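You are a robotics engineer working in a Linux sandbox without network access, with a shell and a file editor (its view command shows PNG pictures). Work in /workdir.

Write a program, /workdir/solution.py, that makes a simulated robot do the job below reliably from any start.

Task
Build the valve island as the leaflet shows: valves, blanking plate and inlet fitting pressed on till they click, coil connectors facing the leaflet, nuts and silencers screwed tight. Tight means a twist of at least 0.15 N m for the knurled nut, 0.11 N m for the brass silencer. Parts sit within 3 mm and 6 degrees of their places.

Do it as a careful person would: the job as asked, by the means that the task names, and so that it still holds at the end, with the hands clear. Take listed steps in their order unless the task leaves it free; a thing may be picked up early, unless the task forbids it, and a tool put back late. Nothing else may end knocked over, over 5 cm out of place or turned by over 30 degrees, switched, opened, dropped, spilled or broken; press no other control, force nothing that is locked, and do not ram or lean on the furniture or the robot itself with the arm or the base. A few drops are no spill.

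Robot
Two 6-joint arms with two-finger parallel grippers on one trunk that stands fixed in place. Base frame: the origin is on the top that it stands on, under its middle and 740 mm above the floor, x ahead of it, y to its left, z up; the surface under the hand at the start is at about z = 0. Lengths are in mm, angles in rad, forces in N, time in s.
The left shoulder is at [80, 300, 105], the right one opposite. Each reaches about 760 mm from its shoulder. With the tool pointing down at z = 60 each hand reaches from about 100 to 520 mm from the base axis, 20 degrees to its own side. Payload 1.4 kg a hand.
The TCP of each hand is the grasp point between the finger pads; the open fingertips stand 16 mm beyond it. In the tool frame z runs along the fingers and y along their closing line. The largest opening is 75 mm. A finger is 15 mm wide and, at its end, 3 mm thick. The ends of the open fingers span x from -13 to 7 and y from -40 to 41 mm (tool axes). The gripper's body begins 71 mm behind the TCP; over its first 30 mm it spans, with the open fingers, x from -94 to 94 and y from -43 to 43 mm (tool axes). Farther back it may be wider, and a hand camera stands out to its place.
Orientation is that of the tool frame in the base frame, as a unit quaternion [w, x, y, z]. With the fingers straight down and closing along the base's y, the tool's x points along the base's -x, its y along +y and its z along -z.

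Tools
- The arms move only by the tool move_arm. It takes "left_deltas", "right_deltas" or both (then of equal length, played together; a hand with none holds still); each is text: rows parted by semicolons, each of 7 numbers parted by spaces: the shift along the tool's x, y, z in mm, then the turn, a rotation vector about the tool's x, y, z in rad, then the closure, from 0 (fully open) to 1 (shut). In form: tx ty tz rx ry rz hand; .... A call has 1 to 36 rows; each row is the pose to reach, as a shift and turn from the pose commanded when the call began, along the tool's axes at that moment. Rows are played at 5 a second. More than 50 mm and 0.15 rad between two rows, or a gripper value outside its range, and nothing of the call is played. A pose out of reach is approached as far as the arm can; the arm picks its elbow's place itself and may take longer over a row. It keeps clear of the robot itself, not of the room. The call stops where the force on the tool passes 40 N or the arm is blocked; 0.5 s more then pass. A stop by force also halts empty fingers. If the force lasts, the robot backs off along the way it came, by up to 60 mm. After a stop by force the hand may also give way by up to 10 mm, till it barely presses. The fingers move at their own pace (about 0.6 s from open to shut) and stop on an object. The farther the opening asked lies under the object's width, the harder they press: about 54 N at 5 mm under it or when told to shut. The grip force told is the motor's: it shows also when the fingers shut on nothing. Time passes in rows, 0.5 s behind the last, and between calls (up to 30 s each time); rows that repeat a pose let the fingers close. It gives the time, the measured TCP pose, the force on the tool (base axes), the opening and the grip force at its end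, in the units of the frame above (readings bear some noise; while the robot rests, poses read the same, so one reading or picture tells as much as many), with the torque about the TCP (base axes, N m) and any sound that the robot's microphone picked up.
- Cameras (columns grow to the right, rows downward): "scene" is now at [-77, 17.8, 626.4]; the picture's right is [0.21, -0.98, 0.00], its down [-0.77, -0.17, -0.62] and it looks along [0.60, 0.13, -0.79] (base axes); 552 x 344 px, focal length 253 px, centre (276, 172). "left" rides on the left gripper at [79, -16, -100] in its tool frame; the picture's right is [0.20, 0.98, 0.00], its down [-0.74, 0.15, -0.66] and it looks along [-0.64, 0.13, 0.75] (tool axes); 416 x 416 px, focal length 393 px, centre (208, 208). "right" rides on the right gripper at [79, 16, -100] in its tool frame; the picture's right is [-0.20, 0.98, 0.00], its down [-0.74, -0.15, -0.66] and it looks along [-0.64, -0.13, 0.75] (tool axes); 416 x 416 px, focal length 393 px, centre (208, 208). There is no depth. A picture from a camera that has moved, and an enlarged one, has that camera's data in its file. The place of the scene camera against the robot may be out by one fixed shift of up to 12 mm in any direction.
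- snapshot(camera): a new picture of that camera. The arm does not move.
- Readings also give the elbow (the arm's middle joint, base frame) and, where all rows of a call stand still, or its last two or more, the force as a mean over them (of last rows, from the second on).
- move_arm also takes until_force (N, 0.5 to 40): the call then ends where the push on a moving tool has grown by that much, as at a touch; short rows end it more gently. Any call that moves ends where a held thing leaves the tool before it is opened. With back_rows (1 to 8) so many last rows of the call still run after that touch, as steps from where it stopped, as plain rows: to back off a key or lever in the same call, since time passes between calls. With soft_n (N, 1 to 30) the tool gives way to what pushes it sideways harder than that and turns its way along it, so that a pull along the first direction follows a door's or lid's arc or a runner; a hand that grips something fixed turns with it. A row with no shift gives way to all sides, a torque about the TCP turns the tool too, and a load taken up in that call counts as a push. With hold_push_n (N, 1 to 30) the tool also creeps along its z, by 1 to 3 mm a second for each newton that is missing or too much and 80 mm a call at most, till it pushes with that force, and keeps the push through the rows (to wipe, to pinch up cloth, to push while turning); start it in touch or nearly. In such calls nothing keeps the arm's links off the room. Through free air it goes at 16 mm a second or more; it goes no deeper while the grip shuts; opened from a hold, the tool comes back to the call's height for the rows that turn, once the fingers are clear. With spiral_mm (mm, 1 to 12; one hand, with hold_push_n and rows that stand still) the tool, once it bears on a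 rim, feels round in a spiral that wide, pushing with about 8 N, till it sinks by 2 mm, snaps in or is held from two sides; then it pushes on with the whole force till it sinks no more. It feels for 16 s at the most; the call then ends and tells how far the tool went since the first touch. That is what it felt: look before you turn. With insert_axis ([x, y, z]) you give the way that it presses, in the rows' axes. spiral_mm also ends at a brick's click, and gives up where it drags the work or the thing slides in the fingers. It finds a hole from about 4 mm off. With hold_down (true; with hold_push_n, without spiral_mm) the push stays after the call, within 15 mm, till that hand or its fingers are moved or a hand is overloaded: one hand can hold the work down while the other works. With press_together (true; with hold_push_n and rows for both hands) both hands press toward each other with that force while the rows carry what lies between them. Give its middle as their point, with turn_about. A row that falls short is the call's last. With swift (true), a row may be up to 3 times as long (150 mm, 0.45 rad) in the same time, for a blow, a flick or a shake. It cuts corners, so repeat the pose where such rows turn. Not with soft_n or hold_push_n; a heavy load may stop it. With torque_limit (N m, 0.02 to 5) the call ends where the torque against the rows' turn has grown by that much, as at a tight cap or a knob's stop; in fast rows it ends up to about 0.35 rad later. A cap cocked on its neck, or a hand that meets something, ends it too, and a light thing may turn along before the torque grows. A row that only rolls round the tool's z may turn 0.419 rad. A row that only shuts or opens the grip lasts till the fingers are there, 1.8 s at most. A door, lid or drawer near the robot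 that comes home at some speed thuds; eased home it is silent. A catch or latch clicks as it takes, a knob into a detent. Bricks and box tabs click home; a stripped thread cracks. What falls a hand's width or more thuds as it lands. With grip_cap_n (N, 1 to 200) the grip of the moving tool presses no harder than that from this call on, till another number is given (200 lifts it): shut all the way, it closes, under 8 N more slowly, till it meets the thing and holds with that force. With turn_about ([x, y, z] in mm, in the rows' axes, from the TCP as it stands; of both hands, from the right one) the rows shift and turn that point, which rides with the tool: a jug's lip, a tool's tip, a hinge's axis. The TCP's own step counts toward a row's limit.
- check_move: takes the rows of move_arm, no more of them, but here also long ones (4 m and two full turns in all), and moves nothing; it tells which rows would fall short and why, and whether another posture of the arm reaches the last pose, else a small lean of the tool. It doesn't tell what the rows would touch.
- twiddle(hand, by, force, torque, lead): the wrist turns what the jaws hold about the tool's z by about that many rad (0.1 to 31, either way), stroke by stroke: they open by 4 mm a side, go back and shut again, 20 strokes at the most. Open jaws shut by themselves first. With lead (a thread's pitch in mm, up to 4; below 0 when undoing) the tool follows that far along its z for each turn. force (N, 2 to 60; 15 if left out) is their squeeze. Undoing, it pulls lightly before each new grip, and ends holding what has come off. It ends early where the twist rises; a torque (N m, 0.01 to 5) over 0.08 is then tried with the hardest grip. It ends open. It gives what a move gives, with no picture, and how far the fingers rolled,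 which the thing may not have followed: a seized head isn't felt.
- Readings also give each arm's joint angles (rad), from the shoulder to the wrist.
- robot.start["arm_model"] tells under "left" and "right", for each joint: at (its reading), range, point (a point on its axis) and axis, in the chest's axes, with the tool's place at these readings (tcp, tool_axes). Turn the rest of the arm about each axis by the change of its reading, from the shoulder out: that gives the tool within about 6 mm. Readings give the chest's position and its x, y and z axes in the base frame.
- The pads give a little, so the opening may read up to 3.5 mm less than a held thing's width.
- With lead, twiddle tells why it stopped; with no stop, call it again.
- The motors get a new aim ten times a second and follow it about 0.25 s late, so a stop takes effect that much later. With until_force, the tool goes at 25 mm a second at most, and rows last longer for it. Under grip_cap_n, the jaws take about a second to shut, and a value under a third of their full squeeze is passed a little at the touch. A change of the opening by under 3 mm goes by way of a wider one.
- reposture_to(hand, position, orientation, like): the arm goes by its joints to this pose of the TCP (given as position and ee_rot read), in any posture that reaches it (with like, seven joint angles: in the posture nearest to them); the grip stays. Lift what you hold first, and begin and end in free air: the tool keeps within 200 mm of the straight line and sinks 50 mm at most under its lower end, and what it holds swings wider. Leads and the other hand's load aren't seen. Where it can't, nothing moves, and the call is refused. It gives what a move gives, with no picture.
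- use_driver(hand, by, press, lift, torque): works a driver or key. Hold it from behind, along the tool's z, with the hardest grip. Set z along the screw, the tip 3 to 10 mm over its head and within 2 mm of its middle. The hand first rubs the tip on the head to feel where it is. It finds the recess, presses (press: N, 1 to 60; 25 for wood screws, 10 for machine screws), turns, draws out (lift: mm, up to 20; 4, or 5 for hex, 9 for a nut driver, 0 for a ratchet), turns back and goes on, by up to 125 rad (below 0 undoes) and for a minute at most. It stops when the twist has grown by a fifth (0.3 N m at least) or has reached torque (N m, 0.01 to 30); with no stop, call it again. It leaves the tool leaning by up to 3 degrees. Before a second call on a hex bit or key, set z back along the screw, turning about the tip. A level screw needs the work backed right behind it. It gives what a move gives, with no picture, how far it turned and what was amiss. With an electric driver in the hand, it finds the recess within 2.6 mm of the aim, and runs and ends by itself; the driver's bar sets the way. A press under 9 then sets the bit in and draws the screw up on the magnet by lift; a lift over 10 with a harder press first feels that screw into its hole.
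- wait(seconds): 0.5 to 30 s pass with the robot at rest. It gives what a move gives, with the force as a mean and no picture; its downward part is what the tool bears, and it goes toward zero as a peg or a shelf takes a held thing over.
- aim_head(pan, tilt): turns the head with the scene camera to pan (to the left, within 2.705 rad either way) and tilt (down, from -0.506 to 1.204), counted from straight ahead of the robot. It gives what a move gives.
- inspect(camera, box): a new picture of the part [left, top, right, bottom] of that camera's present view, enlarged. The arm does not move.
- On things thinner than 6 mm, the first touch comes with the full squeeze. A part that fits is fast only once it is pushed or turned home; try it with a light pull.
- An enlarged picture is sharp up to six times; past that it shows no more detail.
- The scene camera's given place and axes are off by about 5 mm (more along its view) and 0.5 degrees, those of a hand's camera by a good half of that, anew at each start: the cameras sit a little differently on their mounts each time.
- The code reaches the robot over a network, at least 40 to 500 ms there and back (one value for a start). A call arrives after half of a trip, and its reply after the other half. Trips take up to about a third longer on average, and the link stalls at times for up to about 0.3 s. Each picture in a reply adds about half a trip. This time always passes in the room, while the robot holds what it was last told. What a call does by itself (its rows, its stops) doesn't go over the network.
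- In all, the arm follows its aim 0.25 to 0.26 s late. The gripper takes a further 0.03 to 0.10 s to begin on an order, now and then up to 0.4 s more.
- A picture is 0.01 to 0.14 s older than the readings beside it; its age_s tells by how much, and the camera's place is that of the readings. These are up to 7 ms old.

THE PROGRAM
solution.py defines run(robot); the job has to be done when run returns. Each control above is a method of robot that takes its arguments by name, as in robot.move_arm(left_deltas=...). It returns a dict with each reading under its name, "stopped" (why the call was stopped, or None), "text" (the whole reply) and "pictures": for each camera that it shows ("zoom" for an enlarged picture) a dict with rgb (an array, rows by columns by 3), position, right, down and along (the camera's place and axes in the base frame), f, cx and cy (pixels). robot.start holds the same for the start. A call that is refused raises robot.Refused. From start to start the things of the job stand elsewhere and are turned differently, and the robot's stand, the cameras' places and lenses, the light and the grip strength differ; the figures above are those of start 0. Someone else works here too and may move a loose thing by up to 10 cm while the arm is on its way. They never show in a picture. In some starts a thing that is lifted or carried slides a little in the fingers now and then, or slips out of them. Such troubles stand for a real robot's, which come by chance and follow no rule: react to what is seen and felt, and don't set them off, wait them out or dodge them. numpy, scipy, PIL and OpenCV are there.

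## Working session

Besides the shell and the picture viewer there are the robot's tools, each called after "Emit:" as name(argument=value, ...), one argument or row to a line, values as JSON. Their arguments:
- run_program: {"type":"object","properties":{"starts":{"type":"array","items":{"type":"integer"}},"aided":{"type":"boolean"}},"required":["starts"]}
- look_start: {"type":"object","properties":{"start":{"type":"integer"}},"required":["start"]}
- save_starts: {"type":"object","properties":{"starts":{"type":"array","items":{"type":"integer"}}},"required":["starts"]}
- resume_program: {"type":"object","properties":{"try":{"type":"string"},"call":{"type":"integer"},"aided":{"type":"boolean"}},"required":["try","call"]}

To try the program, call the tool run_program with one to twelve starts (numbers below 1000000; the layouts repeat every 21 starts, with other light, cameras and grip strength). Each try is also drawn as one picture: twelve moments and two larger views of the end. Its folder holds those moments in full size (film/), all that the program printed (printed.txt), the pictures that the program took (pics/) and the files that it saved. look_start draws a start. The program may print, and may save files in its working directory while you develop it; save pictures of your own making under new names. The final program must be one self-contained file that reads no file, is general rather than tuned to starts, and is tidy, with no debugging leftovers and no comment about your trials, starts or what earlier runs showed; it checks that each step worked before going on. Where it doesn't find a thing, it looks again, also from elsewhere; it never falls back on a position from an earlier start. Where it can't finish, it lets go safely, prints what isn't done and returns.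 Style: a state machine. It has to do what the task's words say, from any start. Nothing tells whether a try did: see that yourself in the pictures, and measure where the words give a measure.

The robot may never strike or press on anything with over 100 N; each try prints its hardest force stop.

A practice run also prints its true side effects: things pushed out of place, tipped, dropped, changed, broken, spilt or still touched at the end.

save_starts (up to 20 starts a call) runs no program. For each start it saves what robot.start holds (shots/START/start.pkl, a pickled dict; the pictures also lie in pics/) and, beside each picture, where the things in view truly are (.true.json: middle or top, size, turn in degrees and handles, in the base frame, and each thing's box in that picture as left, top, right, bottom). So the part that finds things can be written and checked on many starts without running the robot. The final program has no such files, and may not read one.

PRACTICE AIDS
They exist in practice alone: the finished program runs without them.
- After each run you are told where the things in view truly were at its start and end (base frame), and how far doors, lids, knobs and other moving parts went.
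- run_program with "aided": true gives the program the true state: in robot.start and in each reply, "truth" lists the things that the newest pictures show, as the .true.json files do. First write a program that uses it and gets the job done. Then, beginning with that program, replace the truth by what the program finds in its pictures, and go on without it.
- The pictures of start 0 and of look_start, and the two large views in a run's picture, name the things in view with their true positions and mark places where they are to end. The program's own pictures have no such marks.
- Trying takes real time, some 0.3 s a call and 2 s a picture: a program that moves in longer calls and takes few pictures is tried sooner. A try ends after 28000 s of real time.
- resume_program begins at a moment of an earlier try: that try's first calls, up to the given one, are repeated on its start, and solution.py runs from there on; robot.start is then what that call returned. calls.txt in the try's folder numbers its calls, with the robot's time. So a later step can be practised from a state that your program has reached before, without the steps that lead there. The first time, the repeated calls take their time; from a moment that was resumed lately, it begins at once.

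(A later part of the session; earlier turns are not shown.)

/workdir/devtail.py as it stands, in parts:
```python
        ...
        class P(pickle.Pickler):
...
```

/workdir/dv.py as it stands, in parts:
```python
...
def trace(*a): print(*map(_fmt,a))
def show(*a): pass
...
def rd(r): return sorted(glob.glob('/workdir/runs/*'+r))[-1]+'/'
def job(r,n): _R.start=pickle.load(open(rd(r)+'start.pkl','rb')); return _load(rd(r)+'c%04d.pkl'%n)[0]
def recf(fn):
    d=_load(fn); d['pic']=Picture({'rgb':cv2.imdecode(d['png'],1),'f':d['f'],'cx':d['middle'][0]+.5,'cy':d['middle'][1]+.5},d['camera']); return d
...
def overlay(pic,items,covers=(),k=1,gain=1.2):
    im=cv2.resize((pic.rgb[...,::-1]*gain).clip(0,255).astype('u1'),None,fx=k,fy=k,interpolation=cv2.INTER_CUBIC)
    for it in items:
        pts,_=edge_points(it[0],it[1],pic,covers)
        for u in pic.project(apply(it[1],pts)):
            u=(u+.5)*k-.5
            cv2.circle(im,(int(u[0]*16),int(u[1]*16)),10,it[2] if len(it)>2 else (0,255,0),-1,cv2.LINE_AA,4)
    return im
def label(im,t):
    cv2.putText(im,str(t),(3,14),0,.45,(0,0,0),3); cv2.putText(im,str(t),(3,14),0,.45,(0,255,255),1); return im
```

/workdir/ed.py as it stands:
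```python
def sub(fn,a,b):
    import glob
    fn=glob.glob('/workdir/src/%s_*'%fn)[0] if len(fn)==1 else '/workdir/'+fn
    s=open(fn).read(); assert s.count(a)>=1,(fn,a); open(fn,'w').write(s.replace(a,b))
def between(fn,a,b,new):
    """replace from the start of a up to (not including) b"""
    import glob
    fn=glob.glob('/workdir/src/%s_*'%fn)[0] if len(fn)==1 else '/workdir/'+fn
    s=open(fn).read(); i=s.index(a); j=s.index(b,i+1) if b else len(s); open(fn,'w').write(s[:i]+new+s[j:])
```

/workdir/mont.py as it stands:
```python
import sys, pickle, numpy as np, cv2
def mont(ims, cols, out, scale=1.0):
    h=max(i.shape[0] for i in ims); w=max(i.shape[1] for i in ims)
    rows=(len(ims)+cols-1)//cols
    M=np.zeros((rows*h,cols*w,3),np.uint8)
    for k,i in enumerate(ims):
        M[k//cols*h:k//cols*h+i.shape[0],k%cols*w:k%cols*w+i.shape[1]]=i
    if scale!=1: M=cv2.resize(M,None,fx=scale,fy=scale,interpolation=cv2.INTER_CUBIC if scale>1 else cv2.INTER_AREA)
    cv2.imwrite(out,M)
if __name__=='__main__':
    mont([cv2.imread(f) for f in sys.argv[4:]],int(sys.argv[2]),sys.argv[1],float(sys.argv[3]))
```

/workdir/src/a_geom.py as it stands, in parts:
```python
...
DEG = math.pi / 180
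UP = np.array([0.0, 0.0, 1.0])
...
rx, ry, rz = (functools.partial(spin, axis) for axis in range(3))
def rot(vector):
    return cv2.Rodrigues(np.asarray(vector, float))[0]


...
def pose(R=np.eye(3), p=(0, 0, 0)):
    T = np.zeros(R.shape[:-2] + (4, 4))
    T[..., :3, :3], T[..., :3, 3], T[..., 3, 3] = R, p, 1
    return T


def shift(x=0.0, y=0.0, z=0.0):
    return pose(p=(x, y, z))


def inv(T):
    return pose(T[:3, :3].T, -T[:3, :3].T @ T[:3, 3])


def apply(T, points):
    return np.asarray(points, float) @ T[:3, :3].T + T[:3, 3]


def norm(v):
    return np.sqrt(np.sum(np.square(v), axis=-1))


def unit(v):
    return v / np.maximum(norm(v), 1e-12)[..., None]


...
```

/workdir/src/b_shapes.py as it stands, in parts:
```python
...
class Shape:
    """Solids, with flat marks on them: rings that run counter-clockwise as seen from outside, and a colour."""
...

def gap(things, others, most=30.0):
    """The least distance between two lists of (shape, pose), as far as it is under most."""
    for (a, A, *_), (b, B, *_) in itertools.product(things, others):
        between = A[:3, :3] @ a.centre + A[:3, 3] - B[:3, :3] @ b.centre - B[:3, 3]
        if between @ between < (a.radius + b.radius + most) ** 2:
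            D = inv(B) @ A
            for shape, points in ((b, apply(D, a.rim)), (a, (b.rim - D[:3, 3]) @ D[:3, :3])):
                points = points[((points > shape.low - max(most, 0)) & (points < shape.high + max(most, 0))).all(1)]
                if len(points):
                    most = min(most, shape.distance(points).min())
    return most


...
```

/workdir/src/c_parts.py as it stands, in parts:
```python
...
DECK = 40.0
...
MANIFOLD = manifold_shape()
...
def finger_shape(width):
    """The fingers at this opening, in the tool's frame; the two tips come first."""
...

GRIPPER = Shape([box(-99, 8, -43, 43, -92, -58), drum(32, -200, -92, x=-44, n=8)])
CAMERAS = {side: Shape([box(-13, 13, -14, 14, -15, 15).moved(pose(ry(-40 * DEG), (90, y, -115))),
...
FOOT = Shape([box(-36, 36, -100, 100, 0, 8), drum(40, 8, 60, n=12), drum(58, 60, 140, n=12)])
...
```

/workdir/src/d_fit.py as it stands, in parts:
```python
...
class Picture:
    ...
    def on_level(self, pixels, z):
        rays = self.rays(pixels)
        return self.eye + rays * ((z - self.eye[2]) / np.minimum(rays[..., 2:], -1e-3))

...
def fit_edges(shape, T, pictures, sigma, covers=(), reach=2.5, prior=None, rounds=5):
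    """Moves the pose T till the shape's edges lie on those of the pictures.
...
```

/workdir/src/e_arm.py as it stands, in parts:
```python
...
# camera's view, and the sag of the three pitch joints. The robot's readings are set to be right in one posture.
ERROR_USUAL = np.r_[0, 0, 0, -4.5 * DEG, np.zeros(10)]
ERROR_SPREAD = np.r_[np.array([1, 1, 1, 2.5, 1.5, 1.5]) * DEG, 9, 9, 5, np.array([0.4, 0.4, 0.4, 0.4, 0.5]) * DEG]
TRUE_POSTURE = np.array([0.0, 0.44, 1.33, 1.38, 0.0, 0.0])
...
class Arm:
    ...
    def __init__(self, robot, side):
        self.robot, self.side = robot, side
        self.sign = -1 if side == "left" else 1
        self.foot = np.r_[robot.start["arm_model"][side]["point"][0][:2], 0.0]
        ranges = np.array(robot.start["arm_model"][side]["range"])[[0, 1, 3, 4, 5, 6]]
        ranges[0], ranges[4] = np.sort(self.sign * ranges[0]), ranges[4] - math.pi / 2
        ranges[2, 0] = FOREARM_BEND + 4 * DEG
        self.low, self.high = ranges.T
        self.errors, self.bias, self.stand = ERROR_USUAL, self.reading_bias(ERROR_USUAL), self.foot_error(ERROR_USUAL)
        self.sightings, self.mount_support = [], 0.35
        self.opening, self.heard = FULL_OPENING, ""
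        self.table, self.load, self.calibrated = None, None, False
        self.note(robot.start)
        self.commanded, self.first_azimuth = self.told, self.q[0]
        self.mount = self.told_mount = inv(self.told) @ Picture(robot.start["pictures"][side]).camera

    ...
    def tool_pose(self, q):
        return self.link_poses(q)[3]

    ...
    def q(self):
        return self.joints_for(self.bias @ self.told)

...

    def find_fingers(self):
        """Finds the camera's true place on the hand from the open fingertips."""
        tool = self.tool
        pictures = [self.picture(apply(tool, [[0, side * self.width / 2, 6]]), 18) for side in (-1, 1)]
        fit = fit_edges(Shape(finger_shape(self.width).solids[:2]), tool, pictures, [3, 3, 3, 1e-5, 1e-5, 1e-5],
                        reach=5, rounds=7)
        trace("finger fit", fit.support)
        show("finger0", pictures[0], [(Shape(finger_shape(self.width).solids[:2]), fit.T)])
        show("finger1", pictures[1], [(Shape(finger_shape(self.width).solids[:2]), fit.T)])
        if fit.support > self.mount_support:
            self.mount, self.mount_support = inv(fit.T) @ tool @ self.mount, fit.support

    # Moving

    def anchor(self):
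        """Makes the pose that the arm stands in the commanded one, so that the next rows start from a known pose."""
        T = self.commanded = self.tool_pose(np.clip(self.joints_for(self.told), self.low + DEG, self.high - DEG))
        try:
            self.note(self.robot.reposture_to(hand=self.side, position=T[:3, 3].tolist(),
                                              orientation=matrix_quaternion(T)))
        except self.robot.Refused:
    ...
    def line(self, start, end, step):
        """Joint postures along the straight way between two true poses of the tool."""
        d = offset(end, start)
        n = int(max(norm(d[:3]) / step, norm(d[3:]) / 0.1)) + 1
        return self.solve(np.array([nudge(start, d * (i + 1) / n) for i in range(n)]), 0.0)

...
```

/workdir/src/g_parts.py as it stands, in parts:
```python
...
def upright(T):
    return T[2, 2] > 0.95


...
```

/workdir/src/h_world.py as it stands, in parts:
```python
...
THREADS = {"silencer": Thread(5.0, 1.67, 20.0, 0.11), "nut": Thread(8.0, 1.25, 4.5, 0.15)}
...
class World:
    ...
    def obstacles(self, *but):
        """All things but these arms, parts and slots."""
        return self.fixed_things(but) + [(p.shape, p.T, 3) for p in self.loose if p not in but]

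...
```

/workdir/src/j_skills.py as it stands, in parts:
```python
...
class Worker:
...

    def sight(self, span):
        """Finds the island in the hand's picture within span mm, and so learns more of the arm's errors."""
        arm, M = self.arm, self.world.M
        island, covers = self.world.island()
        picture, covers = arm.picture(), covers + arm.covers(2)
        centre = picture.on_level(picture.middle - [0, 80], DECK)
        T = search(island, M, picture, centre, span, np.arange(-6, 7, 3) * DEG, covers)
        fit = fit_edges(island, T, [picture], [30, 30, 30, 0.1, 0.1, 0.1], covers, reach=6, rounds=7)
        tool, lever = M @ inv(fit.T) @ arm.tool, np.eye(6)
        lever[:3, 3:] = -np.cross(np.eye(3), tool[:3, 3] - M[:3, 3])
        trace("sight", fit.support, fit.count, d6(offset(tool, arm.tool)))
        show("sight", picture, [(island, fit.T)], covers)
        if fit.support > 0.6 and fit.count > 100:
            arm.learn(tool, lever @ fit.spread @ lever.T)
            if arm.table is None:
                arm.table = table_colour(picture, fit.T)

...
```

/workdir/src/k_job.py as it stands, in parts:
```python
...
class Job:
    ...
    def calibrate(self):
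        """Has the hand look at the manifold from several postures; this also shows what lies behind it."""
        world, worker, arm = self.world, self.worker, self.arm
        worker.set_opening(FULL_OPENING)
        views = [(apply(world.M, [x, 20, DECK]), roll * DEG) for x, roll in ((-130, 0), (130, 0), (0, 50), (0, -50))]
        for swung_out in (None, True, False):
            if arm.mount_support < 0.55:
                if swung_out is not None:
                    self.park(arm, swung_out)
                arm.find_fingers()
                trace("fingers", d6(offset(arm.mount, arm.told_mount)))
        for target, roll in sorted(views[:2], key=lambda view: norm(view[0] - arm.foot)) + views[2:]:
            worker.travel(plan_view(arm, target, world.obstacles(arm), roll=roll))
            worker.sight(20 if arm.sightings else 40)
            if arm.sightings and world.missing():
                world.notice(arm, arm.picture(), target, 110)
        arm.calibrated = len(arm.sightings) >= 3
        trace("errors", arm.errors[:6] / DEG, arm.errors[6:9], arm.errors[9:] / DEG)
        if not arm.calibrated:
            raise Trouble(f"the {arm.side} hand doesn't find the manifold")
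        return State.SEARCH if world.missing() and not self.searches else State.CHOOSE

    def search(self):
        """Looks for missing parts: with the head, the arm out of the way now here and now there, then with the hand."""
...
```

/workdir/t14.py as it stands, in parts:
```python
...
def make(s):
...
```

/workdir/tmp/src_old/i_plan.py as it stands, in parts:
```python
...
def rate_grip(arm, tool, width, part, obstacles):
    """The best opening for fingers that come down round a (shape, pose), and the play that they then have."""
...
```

```bash
cd /workdir && cat dev.py t14.py; grep -h "^sight" runs/03[123]*/log.txt | awk '{print $2}' | sort | uniq -c | tr '\n' ' '; grep "^sight\|^errors\|^finger" runs/033_start{7,11}/log.txt | cut -c1-150; grep -h "^errors" runs/03[012]*/log.txt
```

```text
import os; os.environ['OPENBLAS_NUM_THREADS']='1'
import glob, pickle, time, sys
for _f in sorted(glob.glob('/workdir/src/*.py')): exec(compile(open(_f).read(),_f,'exec'))
np.set_printoptions(precision=2,suppress=True,linewidth=200)
from mont import mont
def overlay(pic,items,covers=(),k=1,gain=1.2):
    im=cv2.resize((pic.rgb[...,::-1]*gain).clip(0,255).astype('u1'),None,fx=k,fy=k,interpolation=cv2.INTER_CUBIC)
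    for it in items:
        pts,_=edge_points(it[0],it[1],pic,covers)
        for u in pic.project(apply(it[1],pts)):
            u=(u+.5)*k-.5
            cv2.circle(im,(int(u[0]*16),int(u[1]*16)),10,it[2] if len(it)>2 else (0,255,0),-1,cv2.LINE_AA,4)
    return im
def label(im,t):
    cv2.putText(im,str(t),(3,14),0,.45,(0,0,0),3); cv2.putText(im,str(t),(3,14),0,.45,(0,255,255),1); return im
def d6(d): return np.r_[d[:3],d[3:]/DEG]
def survey(s): return pickle.load(open('/workdir/runs/0%d_start%d/survey.pkl'%(25+s//10,s),'rb'))
def kind_of(name):
    for k in ('fitting','silencer','nut','coil','plate','blue','red','green','yellow','leaflet'):
        if k in name: return k
def trace(*a):
    if os.environ.get('V'): print(*a)
def show(*a,**k): pass
from dev import *
LL=pickle.load(open('tmp/LL.pkl','rb'))
def make(s):
    D=survey(s); M=D['M']; dz=shift(z=-M[2,3]); M=dz@M
    for p in [D['man']]+[p for _,p in D['tiles']]: p.camera=dz@p.camera
    class r: start=pickle.load(open('shots/%d/start.pkl'%s,'rb'))
    arms=[Arm(r,h) for h in('left','right')]
    for A,q in zip(arms,D['q']): A.told=A.commanded=A.tool_pose(q)
    W=World(sorted(arms,key=lambda a:norm(a.foot-M[:3,3]))); W.M=M=pose(rz(yaw_of(M)),M[:3,3]); L=LL[s]
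    W.fixtures+=[(MANIFOLD,M,4),(MANIFOLD_BASE,M,4),(RACK,find_rack(D['man'],M) if find_rack(D['man'],M) is not None else M@shift(-97,122),4),(EASEL,pose(rz(yaw_of(L)),L[:3,3]*[1,1,0]),8)]
    W.slots=island_slots(('blue','red','plate','green','yellow'))
    fn='tmp/W%d.pkl'%s
    if os.path.exists(fn): W.loose,W.bare=pickle.load(open(fn,'rb'))
    else:
        tab=table_colour(D['man'],M)
        for (x,y),p in D['tiles']:
            c=apply(M,[x,y,0]); W.notice(type('H',(),{'table':tab}),p,c,112); p._tones=None
        W.forget_surplus(); pickle.dump((W.loose,W.bare),open(fn,'wb'))
    return W
if __name__=='__main__':
  for s in map(int,sys.argv[1:]):
    W=make(s); out=[]; t0=time.time(); print(s,'missing',W.missing(),end=' ')
    for slot in W.slots:
        ps=sorted([p for p in W.loose if p.kind==slot.kind],key=lambda p:norm(p.middle-W.M[:3,3]))
        if not ps: continue
        p=ps[0]; txt=p.kind[:3]+':'
        for i in range(5):
            m=plan_move(W,p,slot)
            if m is None:
                txt+='NONE(%d)'%norm(p.middle-W.arms[0].foot); d=plan_slide(W,p)
                if d is None: txt+='!!!'; break
                txt+='S%d/%d'%(math.acos(-d[1][2,2])/DEG,norm(d[3])); p.T=shift(*d[3])@p.T; continue
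            T=m.source@m.grip; pl=rate_grip(m.arm,T,m.width,(p.shape,m.source),W.obstacles(p,m.arm,W.arms[0]))[1]
            txt+='%s%d%s%s'%('m' if m.arm is W.arms[0] else 'O',round(-math.asin(T[2,0])/DEG),'w' if m.width>40 else '','(%.0f)'%pl if pl<4 else '')
            if m.final: break
            p.T=m.target
        if slot.kind in PITCH:
            r=plan_strokes(W.arms[0],apply(W.M@slot.seat,[0,0,20 if slot.kind=='nut' else 30]),8,32,W.obstacles(p,W.arms[0])); txt+='[%d/%d]'%(len(r)*7.5-7.5,round(math.acos(-r[0][2,2])/DEG))
        out.append(txt); W.loose.remove(p); slot.filled=slot.done=True
    print('%.0fs'%(time.time()-t0),' '.join(out),flush=True)
      1 0.42       1 0.51       1 0.57       1 0.59       1 0.62       1 0.87       1 0.89       2 0.91       2 0.92       2 0.93       2 0.94       6 0.95      14 0.96      11 0.97       9 0.98       6 0.99       1 1.00 runs/033_start7/log.txt:finger fit 0.59
runs/033_start7/log.txt:fingers [-0.9 1.4 -1.9 -0.0 0.0 0.0]
runs/033_start7/log.txt:sight 0.57 445 [2.4 3.4 -6.9 12.6 3.8 2.0]
runs/033_start7/log.txt:sight 0.62 308 [7.6 27.4 9.2 7.7 3.0 1.6]
runs/033_start7/log.txt:sight 0.91 595 [3.2 14.3 -9.7 -2.6 4.4 -0.9]
runs/033_start7/log.txt:sight 0.92 447 [1.7 1.3 0.9 -0.7 0.3 -0.2]
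runs/033_start7/log.txt:errors [-0.1 -0.8 0.9 2.3 -1.4 -0.0] [13.9 28.7 2.1] [0.3 -0.3 -0.2 0.0 0.0]
runs/033_start11/log.txt:finger fit 0.57
runs/033_start11/log.txt:fingers [-5.2 0.0 3.3 -0.0 0.0 0.0]
runs/033_start11/log.txt:sight 0.42 466 [-2.5 12.4 -15.0 7.9 -1.2 3.7]
runs/033_start11/log.txt:sight 0.59 303 [-0.3 20.6 4.3 10.9 -1.8 2.3]
runs/033_start11/log.txt:sight 0.51 592 [-9.7 8.4 4.0 4.6 7.2 1.6]
runs/033_start11/log.txt:sight 0.97 662 [-14.2 8.3 1.0 3.9 6.2 0.1]
runs/033_start11/log.txt:errors [-0.3 0.8 0.8 0.8 -1.7 -0.4] [-16.6 1.3 1.1] [0.2 -0.0 0.0 -0.0 -0.0]
runs/033_start11/log.txt:sight 0.98 401 [-0.3 4.2 -0.5 0.2 -0.6 0.4]
runs/033_start11/log.txt:sight 0.98 366 [-3.7 3.8 -0.5 0.0 -0.0 0.1]
runs/033_start11/log.txt:sight 0.96 557 [-0.4 1.3 -0.0 -0.4 -0.0 0.0]
runs/033_start11/log.txt:sight 0.95 544 [1.3 -0.7 0.4 0.2 -0.1 -0.3]
runs/033_start11/log.txt:errors [-0.0 -0.1 0.4 2.2 -1.9 -0.4] [-17.9 1.9 0.6] [-0.0 -0.3 0.2 0.1 0.3]
errors [0.5 0.1 0.4 -2.0 0.3 -4.0] [-1.7 4.4 -0.2] [-0.2 -0.1 -0.0 0.0 0.2]
errors [-0.0 -0.0 0.8 2.9 2.6 -0.5] [-3.7 -5.2 0.7] [0.1 -0.2 0.1 0.0 0.2]
errors [0.2 -0.4 -0.5 0.4 -0.4 2.7] [-0.6 2.5 5.3] [-0.2 -0.4 0.3 0.2 0.6]
errors [0.2 0.3 0.1 -4.2 1.1 0.4] [-4.0 -6.8 -1.3] [-0.1 -0.4 -0.0 -0.0 0.0]
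errors [-0.4 0.6 0.5 -2.4 -0.5 -1.1] [-0.4 -4.4 -1.3] [-0.1 -0.4 -0.1 0.0 0.3]
errors [-1.1 -0.0 -0.3 -3.7 -0.8 0.1] [-5.9 3.9 -0.7] [-0.1 -0.3 0.0 0.0 0.2]
errors [-1.2 0.3 -0.0 -4.1 -0.4 4.4] [-19.6 3.3 -3.1] [-0.3 -0.3 0.3 0.2 0.3]
errors [0.6 0.5 -0.2 -2.4 0.6 -5.2] [-5.2 3.3 -1.9] [-0.0 -0.5 -0.0 0.0 0.3]
```

```bash
cd /workdir && grep -n "reading_bias" src/e_arm.py | head -3 && cat > tmp/a.py <<'E'
exec(open("dv.py").read())
for r in ('033_start7','033_start11'):
    fs=sorted(glob.glob(rd(r)+'r*_sight.pkl'))[:3]
    c=sorted(glob.glob(rd(r)+'c*.pkl'))[2]; J=job(r,int(c[-8:-4])); M=J.world.M; A=J.world.arms[0]
    for f in fs:
        d=recf(f); pic=d['pic']; covers=[(finger_shape(75),d['tool'],2)]
        centre=pic.on_level(pic.middle-[0,80],DECK); out=[]; t0=time.time()
        across=np.cross(unit((centre-A.foot)*[1,1,0]),UP); p=d['tool'][:3,3]
        for lean in (-8,-4,0,4,8):
            R=rot(across*lean*DEG); G=pose(R,p-R@p)@M
            T=search(MANIFOLD,G,pic,centre,30,np.arange(-6,7,3)*DEG,covers)
            fit=fit_edges(MANIFOLD,T,[pic],[30,30,30,.1,.1,.1],covers,reach=6,rounds=7)
            f2=fit_edges(MANIFOLD,fit.T,[pic],[30,30,30,.1,.1,.1],covers,reach=6,rounds=7)
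            out.append('%.2f/%.2f'%(fit.support,f2.support))
        print(r,out,time.time()-t0)
E
./py tmp/a.py; python3 mont.py tmp/o.png 6 0.6 $(ls runs/031_start{5,14,2}/o*finger*.jpg runs/033_start{7,11}/o*finger*.jpg | head -18)
```

```text
47:        self.errors, self.bias, self.stand = ERROR_USUAL, self.reading_bias(ERROR_USUAL), self.foot_error(ERROR_USUAL)
93:    def reading_bias(self, errors):
162:            q = self.joints_for(self.reading_bias(errors) @ told)
033_start7 ['0.55/0.52', '0.96/0.96', '0.57/0.57', '0.59/0.57', '0.96/0.96'] 0.871711015701294
033_start7 ['0.47/0.47', '0.96/0.96', '0.96/0.96', '0.96/0.96', '0.96/0.96'] 0.8521900177001953
033_start7 ['0.91/0.91', '0.91/0.91', '0.91/0.91', '0.91/0.91', '0.91/0.91'] 0.9745848178863525
033_start11 ['0.42/0.48', '0.40/0.46', '0.42/0.49', '0.48/0.52', '0.97/0.97'] 0.9016468524932861
033_start11 ['0.51/0.50', '0.50/0.50', '0.50/0.50', '0.50/0.50', '0.97/0.97'] 0.8597402572631836
033_start11 ['0.49/0.95', '0.58/0.95', '0.51/0.96', '0.55/0.95', '0.64/0.64'] 0.8709144592285156
```

View /workdir/tmp/o.png

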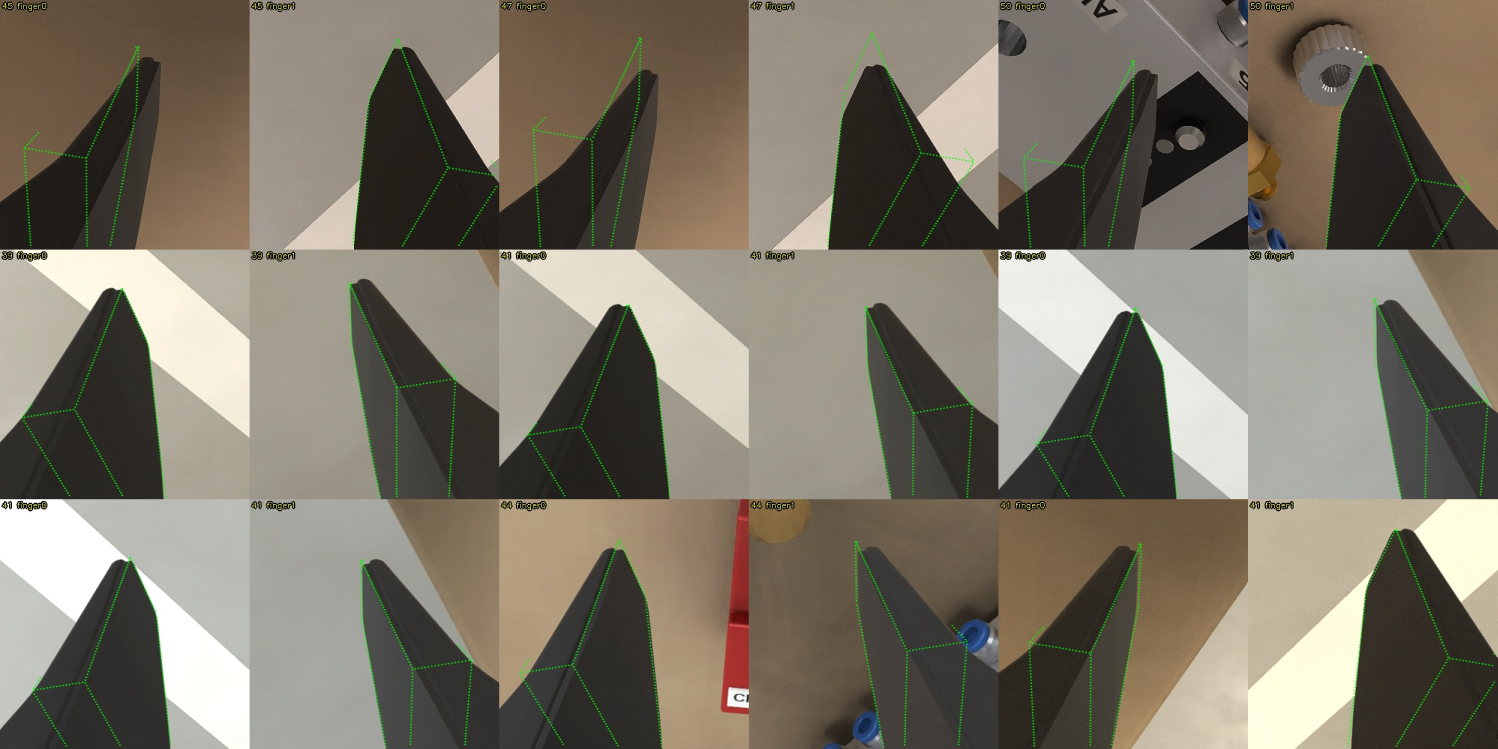

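```bash
cd /workdir && cat > tmp/e.py <<'E'
from ed import *
sub('b','''def gap(things''','''class Outline:
    """Lines through rows of points that are in sight from anywhere; it is fitted like a shape."""

    def __init__(self, lines):
        self.edges = np.array([(a, b, 0 * a) for line in np.array(lines, float) for a, b in zip(line, line[1:])])

    def seen_edges(self, eye):
        return self.edges

    def hides(self, points, eye, grow):
        return np.zeros(len(points), bool)


def gap(things''')
sub('c','''GRIPPER = Shape(''','''def fingertip_outline(width):
    """The fingertips against the background, as the hand's camera sees them."""
    corners = [(7, 7.6, -11), (6, 3.4, 14.5), (6, 2.2, 15.9), (6.3, 0, 15.8), (-4, -0.1, 16), (-30.8, 0.5, -11)]
    return Outline([[(x, side * (width / 2 + y), z) for x, y, z in corners] for side in (-1, 1)])


GRIPPER = Shape(''')
between('e','    def find_fingers','    # Moving','''    def find_fingers(self):
        """Finds the camera's true place on the hand from the open fingertips."""
        tool, outline = self.tool, fingertip_outline(self.width)
        tips = apply(tool, [[0, side * self.width / 2, 6] for side in (-1, 1)])
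        pictures, fits = [self.picture(tip, 18) for tip in tips], []
        for tip, picture in zip(tips, pictures):
            slid = apply(search(outline, tool, picture, tip, 11, grain=0.5) @ inv(tool), tip) - tip
            fits.append(fit_edges(outline, shift(*slid) @ tool, pictures, [4, 4, 4, 1e-5, 1e-5, 1e-5], reach=4, rounds=7))
        fit = max(fits, key=lambda f: f.support)
        trace("finger fit", [f.support for f in fits])
        show("finger0", pictures[0], [(outline, fit.T)])
        show("finger1", pictures[1], [(outline, fit.T)])
        if fit.support > self.mount_support:
            self.mount, self.mount_support = inv(fit.T) @ tool @ self.mount, fit.support

''')
sub('e','np.r_[0, 0, 0, -4.5 * DEG, np.zeros(10)]','np.r_[0, 0, 0, -2 * DEG, np.zeros(10)]')
sub('e','np.array([1, 1, 1, 2.5, 1.5, 1.5]) * DEG','np.array([1, 1, 1, 3.5, 2, 3]) * DEG')
E
./py tmp/e.py; cat > tmp/a.py <<'E'
exec(open("dv.py").read())
ims=[]
for f in sorted(glob.glob('runs/03[0-3]*/r*_finger0.pkl')):
    ds=[recf(f),recf(f.replace('finger0','finger1'))]; tool=ds[0]['tool']; w=ds[0]['width']; pictures=[d['pic'] for d in ds]
    outline=fingertip_outline(w); tips=apply(tool,[[0,s*w/2,6] for s in(-1,1)]); fits=[]
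    for tip, picture in zip(tips, pictures):
        slid = apply(search(outline, tool, picture, tip, 11, grain=0.5) @ inv(tool), tip) - tip
        fits.append(fit_edges(outline, shift(*slid) @ tool, pictures, [4, 4, 4, 1e-5, 1e-5, 1e-5], reach=4, rounds=7))
    fit=max(fits,key=lambda f:f.support)
    print(f[5:22],['%.2f'%x.support for x in fits],(inv(fit.T)@tool)[:3,3])
    if len(ims)<4 and ('14' in f[8:17] or len(ims)) and 'r0047' not in f and 'r0050' not in f: ims+=[overlay(p,[(outline,fit.T)]) for p in pictures]
cv2.imwrite('tmp/o.jpg',np.hstack(ims))
E
./py tmp/a.py
```

```text
031_start0/r0037_ ['0.83', '0.82'] [-1.04 -0.17 -1.48]
031_start12/r0037 ['0.90', '0.90'] [ 0.7  -0.17  3.27]
031_start12/r0039 ['0.91', '0.91'] [0.49 0.2  1.58]
031_start13/r0041 ['0.88', '0.88'] [-0.31 -2.64  2.06]
031_start14/r0045 ['0.90', '0.90'] [ 2.33 -2.6  -2.13]
031_start14/r0047 ['0.91', '0.91'] [ 6.23 -2.03 -5.26]
031_start14/r0050 ['0.90', '0.90'] [ 6.22 -2.04 -5.31]
031_start2/r0039_ ['0.82', '0.82'] [-0.72  0.19 -1.98]
031_start2/r0041_ ['0.83', '0.83'] [ 0.84 -0.76  0.39]
031_start5/r0039_ ['0.92', '0.92'] [ 1.15 -2.33  2.3 ]
031_start5/r0041_ ['0.91', '0.91'] [ 2.21 -0.36  0.03]
031_start5/r0044_ ['0.92', '0.92'] [ 0.09  0.03 -0.11]
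031_start6/r0035_ ['0.80', '0.80'] [0.16 0.56 5.11]
031_start6/r0037_ ['0.80', '0.80'] [0.39 1.75 0.74]
031_start6/r0040_ ['0.84', '0.84'] [-0.12 -0.04  0.03]
031_start6/r0400_ ['0.93', '0.93'] [-2.23  1.35  4.71]
031_start6/r0403_ ['0.92', '0.92'] [-2.25  1.36  4.68]
031_start6/r0406_ ['0.92', '0.92'] [0.92 0.13 0.34]
031_start9/r0049_ ['0.83', '0.84'] [ 1.52 -2.27 -1.4 ]
031_start9/r0051_ ['0.83', '0.83'] [0.74 0.63 0.13]
033_start11/r0041 ['0.79', '0.77'] [-2.38 -0.56  3.27]
033_start7/r0041_ ['0.89', '0.89'] [ 1.02  1.66 -1.96]
```

View /workdir/tmp/o.jpg

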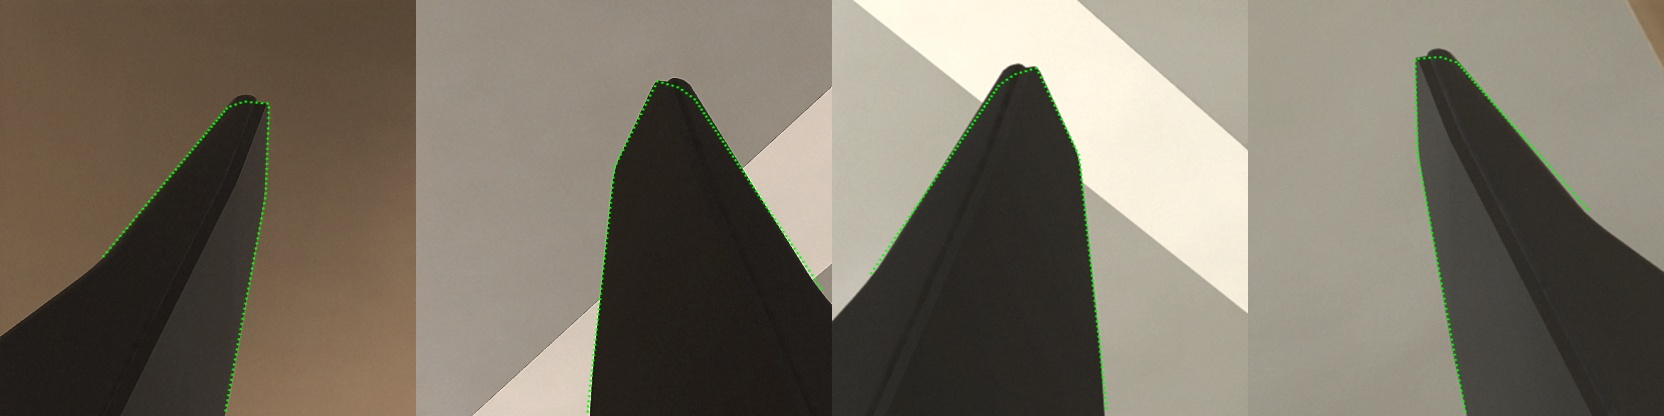

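```bash
cd /workdir && cat > tmp/e.py <<'E'
from ed import *
sub('c','[(7, 7.6, -11), (6, 3.4, 14.5), (6, 2.2, 15.9), (6.3, 0, 15.8)','[(7, 7.3, -11), (5.5, 3.3, 15.6), (5.5, 2, 16.4), (6.3, 0, 15.8)')
sub('e','self.sightings, self.mount_support = [], 0.35','self.sightings, self.mount_support = [], 0.5')
sub('k','arm.mount_support < 0.55','arm.mount_support < 0.72')
between('j','    def sight(self','        tool, lever','''    def sight(self, span):
        """Finds the island in the hand's picture within span mm, and so learns more of the arm's errors."""
        arm, M = self.arm, self.world.M
        island, covers = self.world.island()
        picture, covers = arm.picture(), covers + arm.covers(2)
        centre, pivot = picture.on_level(picture.middle - [0, 80], DECK), arm.tool[:3, 3]
        for sway, lean in itertools.product((0, 4, -4), (0, 3.5, -3.5, 7, -7)):
            R = rot(rz(arm.q[0]) @ [sway, lean, 0] * DEG)
            T = search(island, pose(R, pivot - R @ pivot) @ M, picture, centre, span, np.arange(-6, 7, 3) * DEG, covers)
            for reach in (6, 4):
                fit = fit_edges(island, T, [picture], [30, 30, 30, 0.1, 0.1, 0.1], covers, reach, rounds=6)
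                T = fit.T
            if fit.support > 0.78 or arm.calibrated:
                break
''')
sub('j','if fit.support > 0.6 and fit.count > 100:','if fit.support > 0.78 and fit.count > 100:')
sub('k','worker.sight(20 if arm.sightings else 40)','worker.sight(20 if arm.sightings else 32)')
sub('t14.py','rate_grip(m.arm,T,m.width,(p.shape,m.source),W.obstacles(p,m.arm,W.arms[0]))[1]','m.play')
sub('t14.py','in PITCH','in THREADS')
sub('t14.py','A.told=A.commanded=A.tool_pose(q)','A.told=A.commanded=inv(A.bias)@A.tool_pose(q)')
E
./py tmp/e.py; ./py tmp/a.py | awk '{printf "%s ", $2$3}'; echo; (./py t14.py 13 2 5 & ./py t14.py 7 14 18; wait)
```

```text
['0.82','0.82'] ['0.87','0.87'] ['0.88','0.88'] ['0.89','0.90'] ['0.88','0.88'] ['0.86','0.46'] ['0.87','0.87'] ['0.87','0.87'] ['0.86','0.86'] ['0.89','0.89'] ['0.89','0.89'] ['0.88','0.88'] ['0.81','0.82'] ['0.83','0.83'] ['0.87','0.87'] ['0.91','0.90'] ['0.87','0.87'] ['0.89','0.89'] ['0.78','0.78'] ['0.79','0.79'] ['0.82','0.82'] ['0.88','0.88'] 
7 missing [] 7s sil:m0[210/0] sil:m30[210/0] fit:m0 pla:m0(2) blu:m0m0 red:m30m10 gre:m50 yel:m40m10 coi:NONE(242)S0/40m10 coi:m10 coi:m20m10 coi:m0m10 nut:m10[180/8] nut:m10[210/8] nut:m30[210/0] nut:m30[210/0]
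13 missing [] 12s sil:m0[210/0] sil:m10[210/0] fit:NONE(227)S0/40m0 pla:m0m0 blu:m0(3)m0 red:m0m10 gre:m-20(2)m0 yel:m10 coi:m-10w(3)m10 coi:m10 coi:m20 coi:m50m10 nut:m10[210/0] nut:m10[210/0] nut:m10[210/0] nut:m40[210/8]
2 missing ['nut'] 4s sil:m0[210/0] sil:m10[210/0] fit:m0 pla:m30m0 blu:O0 red:m0 gre:m10m0 yel:m0m10 coi:NONE(438)S0/72m0m10 coi:m-20m10 coi:m20 coi:m20m10 nut:m10[210/0] nut:m30[210/0]
14 missing [] 13s sil:m-15wm-30[210/8] sil:m0[210/0] fit:m0 pla:NONE(750)S64/120m50w(2)m0 blu:m0 red:m50m10 gre:m40w(2)m0 yel:m0 coi:m10wm20 coi:m10 coi:m10 coi:m10 nut:m20[165/15] nut:m-20(3)[210/8] nut:m10[210/0] nut:m10[210/0]
18 missing [] 12s sil:m0[210/0] sil:m20[210/8] fit:m-10 pla:m30m0 blu:O-20 red:m0m10 gre:m0 yel:m10 coi:m-20m10 coi:m20 coi:NONE(655)S36/120m20wm10 coi:NONE(696)S48/120m30 nut:m10[210/0] nut:NONE(403)S0/24m0[210/0] nut:m-10[210/8] nut:m30[165/8]
5 missing [] 26s sil:m0[210/0] sil:m20[150/22] fit:m-10 pla:m0 blu:m0 red:m0m10 gre:O0m0 yel:m10 coi:m0wm10 coi:m20m10 coi:NONE(681)S44/120m30m20 coi:NONE(733)S56/120NONE(623)S27/120m20m20 nut:NONE(434)!!![210/0] nut:m10[210/8] nut:m30[150/8] nut:m50[135/15]
```

```bash
cd /workdir && cat > top.py <<'E'
def top(W,c,half=130,k=1.4,extra=()):
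    n=int(2*half*k); im=np.full((n,n,3),255,'u1')
    def px(P): return np.c_[half-(P[:,1]-c[1]),half-(P[:,0]-c[0])]*k
    col={'blue':(255,0,0),'red':(0,0,255),'green':(0,160,0),'yellow':(0,200,220),'orange':(0,120,255),'azure':(255,160,0),'bronze':(0,90,160),'brass':(0,150,200)}
    for things,cc in((W.obstacles(*W.arms)+[(FOOT,shift(*a.foot)) for a in W.arms],None),(extra,(255,0,255))):
      for s,T,*_ in things:
        for so in s.solids: cv2.polylines(im,[cv2.convexHull((px(apply(T,so.corners))*16).astype('i4'))],True,cc or col.get(so.colour,(60,60,60)),1,cv2.LINE_AA,4)
    for a,cc in zip(W.arms,((0,0,200),(180,180,180))):
        u=unit((a.foot-c)*[1,1,0]); p=px(np.array([c+u*half*.6,c+u*half*.95])).astype(int); cv2.arrowedLine(im,tuple(p[0]),tuple(p[1]),cc,2)
    return im
E
cat > tmp/a.py <<'E'
from t14 import *
exec(open('top.py').read())
ims=[]
for s,kind,r in((7,'coil',242),(13,'fitting',227),(2,'coil',438),(18,'nut',403),(5,'nut',434),(14,'silencer',300)):
    W=make(s); p=min([p for p in W.loose if p.kind==kind],key=lambda p:abs(norm(p.middle-W.arms[0].foot)-r)-1000*(not upright(p.T)))
    ims.append(label(top(W,p.middle,k=1),'%d %s %s'%(s,kind,upright(p.T))))
cv2.imwrite('tmp/o.png',np.hstack(ims))
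E
./py tmp/a.py
```

```text
(no output)
```

View /workdir/tmp/o.png

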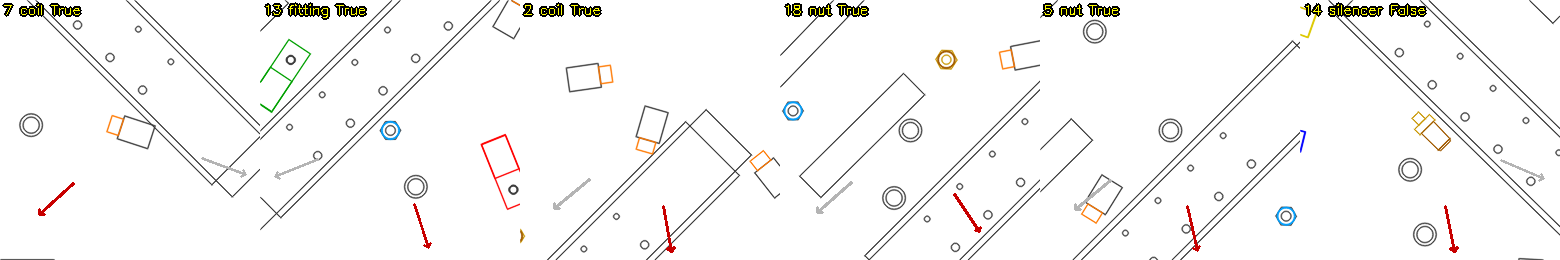

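```bash
cd /workdir && grep -h "^  !" runs/03[0-4]*/log.txt | sed 's/[0-9.-]\+/N/g; s/\(N, \)\+/N, /g' | sort | uniq -c | sort -rn | cut -c1-330; grep -h "out of reach" runs/031*/log.txt | head -8 | cut -c1-300;  grep -h -B1 "out of reach" runs/031*/log.txt | grep "#" | cut -c1-40
```

```text
    165   !N right hand would fall short: row N, N (row N: the arm would meet the robot's body; short by N mm and N rad; no clear posture reaches the last pose from here)
     84   !N right hand would fall short: row N, N (row N: joint N at its end (N is at the shoulder); short by N mm and N rad; no clear posture reaches the last pose from here)
     22   !N right hand would fall short: row N, N (row N: the arm would meet the other arm; short by N mm and N rad; no clear posture reaches the last pose from here)
     13   !N right hand would fall short: row N, N (row N: the arm would meet the robot's body; short by N mm and N rad; no clear posture reaches the last pose from here; it does with the tool turned by [N, N] rad about the base axes)
     13   !N right hand out of reach, approached as far as the arm can: row N (row N: the arm would meet the robot's body; short by N mm and N rad)
     10   !N heard: snap
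      5   !N every row is in reach
      4   !N right hand would fall short: row N, N (row N: the arm would meet the other arm; short by N mm and N rad; no clear posture reaches the last pose from here; it does with the tool turned by [N, N] rad about the base axes)
      4   !N right hand would fall short: row N, N (row N: joint N at its end (N is at the shoulder); short by N mm and N rad; no clear posture reaches the last pose from here; it does with the tool turned by [N,
      4   !N right hand would fall short: row N, N (row N: joint N at its end (N is at the shoulder); short by N mm and N rad; another posture of the arm reaches the last pose)
      3   !N right hand would fall short: row N, N (row N: joint N at its end (N is at the shoulder); short by N mm and N rad; no clear posture reaches the last pose from here; it does with the tool turned by [N, N] rad about the base axes)
      3   !N right hand would fall short: row N, N (row N: joint N at its end (N is at the shoulder); short by N mm and N rad; no clear posture reaches the last pose from here; it does with the tool turned by [N
      3   !N left hand out of reach, approached as far as the arm can: row N (row N: joint N at its end (N is at the shoulder); short by N mm and N rad)
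      2   !N stopped in row N (right hand): the torque grew by the amount asked; the commanded pose is now the measured one
      2   !N right hand would fall short: row N, N (row N: joint N at its end (N is at the shoulder); short by N mm and N rad; no clear posture reaches the last pose from here; it does with the tool turned by [N, N] rad about the base
      2   !N right hand would fall short: row N, N (row N: joint N at its end (N is at the shoulder); short by N mm and N rad; no clear posture reaches the last pose from here; it does with the tool turned by [N, N] rad about
      2   !N right hand would fall short: row N, N (row N: joint N at its end (N is at the shoulder); short by N mm and N rad; no clear posture reaches the last pose from here; it does with the tool turned by [N, N] rad abou
      2   !N right hand would fall short: row N (row N: the arm would meet the other arm; short by N mm and N rad; no clear posture reaches the last pose from here; it does with the tool turned by [N, N] rad about the base axes)
      2   !N right hand out of reach, approached as far as the arm can: row N (row N: joint N at its end (N is at the shoulder); short by N mm and N rad)
      2   !N heard: pop
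      1   !N stopped in row N (right hand): the held thing left the tool; the commanded pose is now the measured one
      1   !N stopped in row N (left hand): the force on the tool passed its limit at N N (the readings are from after the stop); the commanded pose is now the measured one
      1   !N stopped in row N (left hand): the arm was blocked; the commanded pose is now the measured one
      1   !N right hand would fall short: row N, N (row N: the arm would meet the robot's body; short by N mm and N rad; no clear posture reaches the last pose from here; it does with the tool turned by [N, N] rad about the base 
      1   !N right hand would fall short: row N, N (row N: the arm would meet the robot's body; short by N mm and N rad; no clear posture reaches the last pose from here; it does with the tool turned by [N, N] 
      1   !N right hand would fall short: row N, N (row N: the arm would meet the robot's body; short by N mm and N rad; no clear posture reaches the last pose from here; it does with the tool turned by [N, N
      1   !N right hand would fall short: row N, N (row N: the arm would meet the robot's body; short by N mm and N rad; another posture of the arm reaches the last pose)
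      1   !N right hand would fall short: row N, N (row N: the arm would meet the other arm; short by N mm and N rad; no clear posture reaches the last pose from here; it does with the tool turned by [N, N] rad about the base
      1   !N right hand would fall short: row N, N (row N: the arm can't take that pose from this posture; short by N mm and N rad; no clear posture reaches the last pose from here)
      1   !N right hand would fall short: row N, N (row N: joint N, N at its end (N is at the shoulder); short by N mm and N rad; no clear posture reaches the last pose from here)
      1   !N right hand would fall short: row N, N (row N: joint N at its end (N is at the shoulder); short by N mm and N rad; no clear posture reaches the last pose from here; it does with the tool turned by [N, N] rad about the bas
      1   !N right hand would fall short: row N, N (row N: joint N at its end (N is at the shoulder); short by N mm and N rad; no clear posture reaches the last pose from here; it does with the tool turned by [N, N] rad about the 
      1   !N right hand would fall short: row N, N (row N: joint N at its end (N is at the shoulder); short by N mm and N rad; no clear posture reaches the last pose from here; it does with the tool turned by [N, N] rad about the
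      1   !N right hand would fall short: row N, N (row N: joint N at its end (N is at the shoulder); short by N mm and N rad; no clear posture reaches the last pose from here; it does with the tool turned by [N, N] rad about th
      1   !N right hand would fall short: row N, N (row N: joint N at its end (N is at the shoulder); short by N mm and N rad; no clear posture reaches the last pose from here; it does with the tool turned by [N, N] rad about 
      1   !N right hand would fall short: row N, N (row N: joint N at its end (N is at the shoulder); short by N mm and N rad; no clear posture reaches the last pose from here; it does with the tool turned by [N, N] rad 
      1   !N right hand would fall short: row N, N (row N: joint N at its end (N is at the shoulder); short by N mm and N rad; no clear posture reaches the last pose from here; it does with the tool turned by [N, N] r
      1   !N right hand would fall short: row N (row N: the arm would meet the robot's body; short by N mm and N rad; no clear posture reaches the last pose from here; it does with the tool turned by [N, N] rad about the base axes)
      1   !N right hand out of reach, approached as far as the arm can: row N (row N: the arm would meet the other arm; short by N mm and N rad)
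      1   !N left hand out of reach, approached as far as the arm can: row N (row N: the arm is stretched; short by N mm and N rad)
  !134 left hand out of reach, approached as far as the arm can: row 1 (row 1: the arm is stretched; short by 8.0 mm and 0.017 rad)
  !42 left hand out of reach, approached as far as the arm can: row 7 (row 7: joint 4 at its end (1 is at the shoulder); short by 12.0 mm and 0.035 rad)
  !46 left hand out of reach, approached as far as the arm can: row 9 (row 9: joint 4 at its end (1 is at the shoulder); short by 38.0 mm and 0.087 rad)
  !50 left hand out of reach, approached as far as the arm can: row 9 (row 9: joint 4 at its end (1 is at the shoulder); short by 37.0 mm and 0.087 rad)
  !58 right hand out of reach, approached as far as the arm can: row 3 (row 3: the arm would meet the robot's body; short by 5.0 mm and 0.0 rad)
  !229 right hand out of reach, approached as far as the arm can: row 1 (row 1: the arm would meet the robot's body; short by 14.0 mm and 0.035 rad)
  !235 right hand out of reach, approached as far as the arm can: row 3 (row 3: the arm would meet the other arm; short by 7.0 mm and 0.017 rad)
  !185 right hand out of reach, approached as far as the arm can: row 1 (row 1: joint 4 at its end (1 is at the shoulder); short by 8.0 mm and 0.035 rad)
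   #134 move_arm 5 t 210.70 F (-0.80 -0.
   #42 move_arm 13 t 36.40 F (-2.30 0.40
   #46 move_arm 13 t 42.40 F (-1.30 0.50
   #50 move_arm 13 t 48.90 F (-0.50 -0.2
   #58 move_arm 5 t 92.80 F (0.20 1.30 0
   #229 move_arm 4 t 392.00 F (0.50 -3.6
   #235 move_arm 5 t 402.10 F (-0.10 -4.
   #185 move_arm 5 t 315.20 F (-2.80 -1.
```

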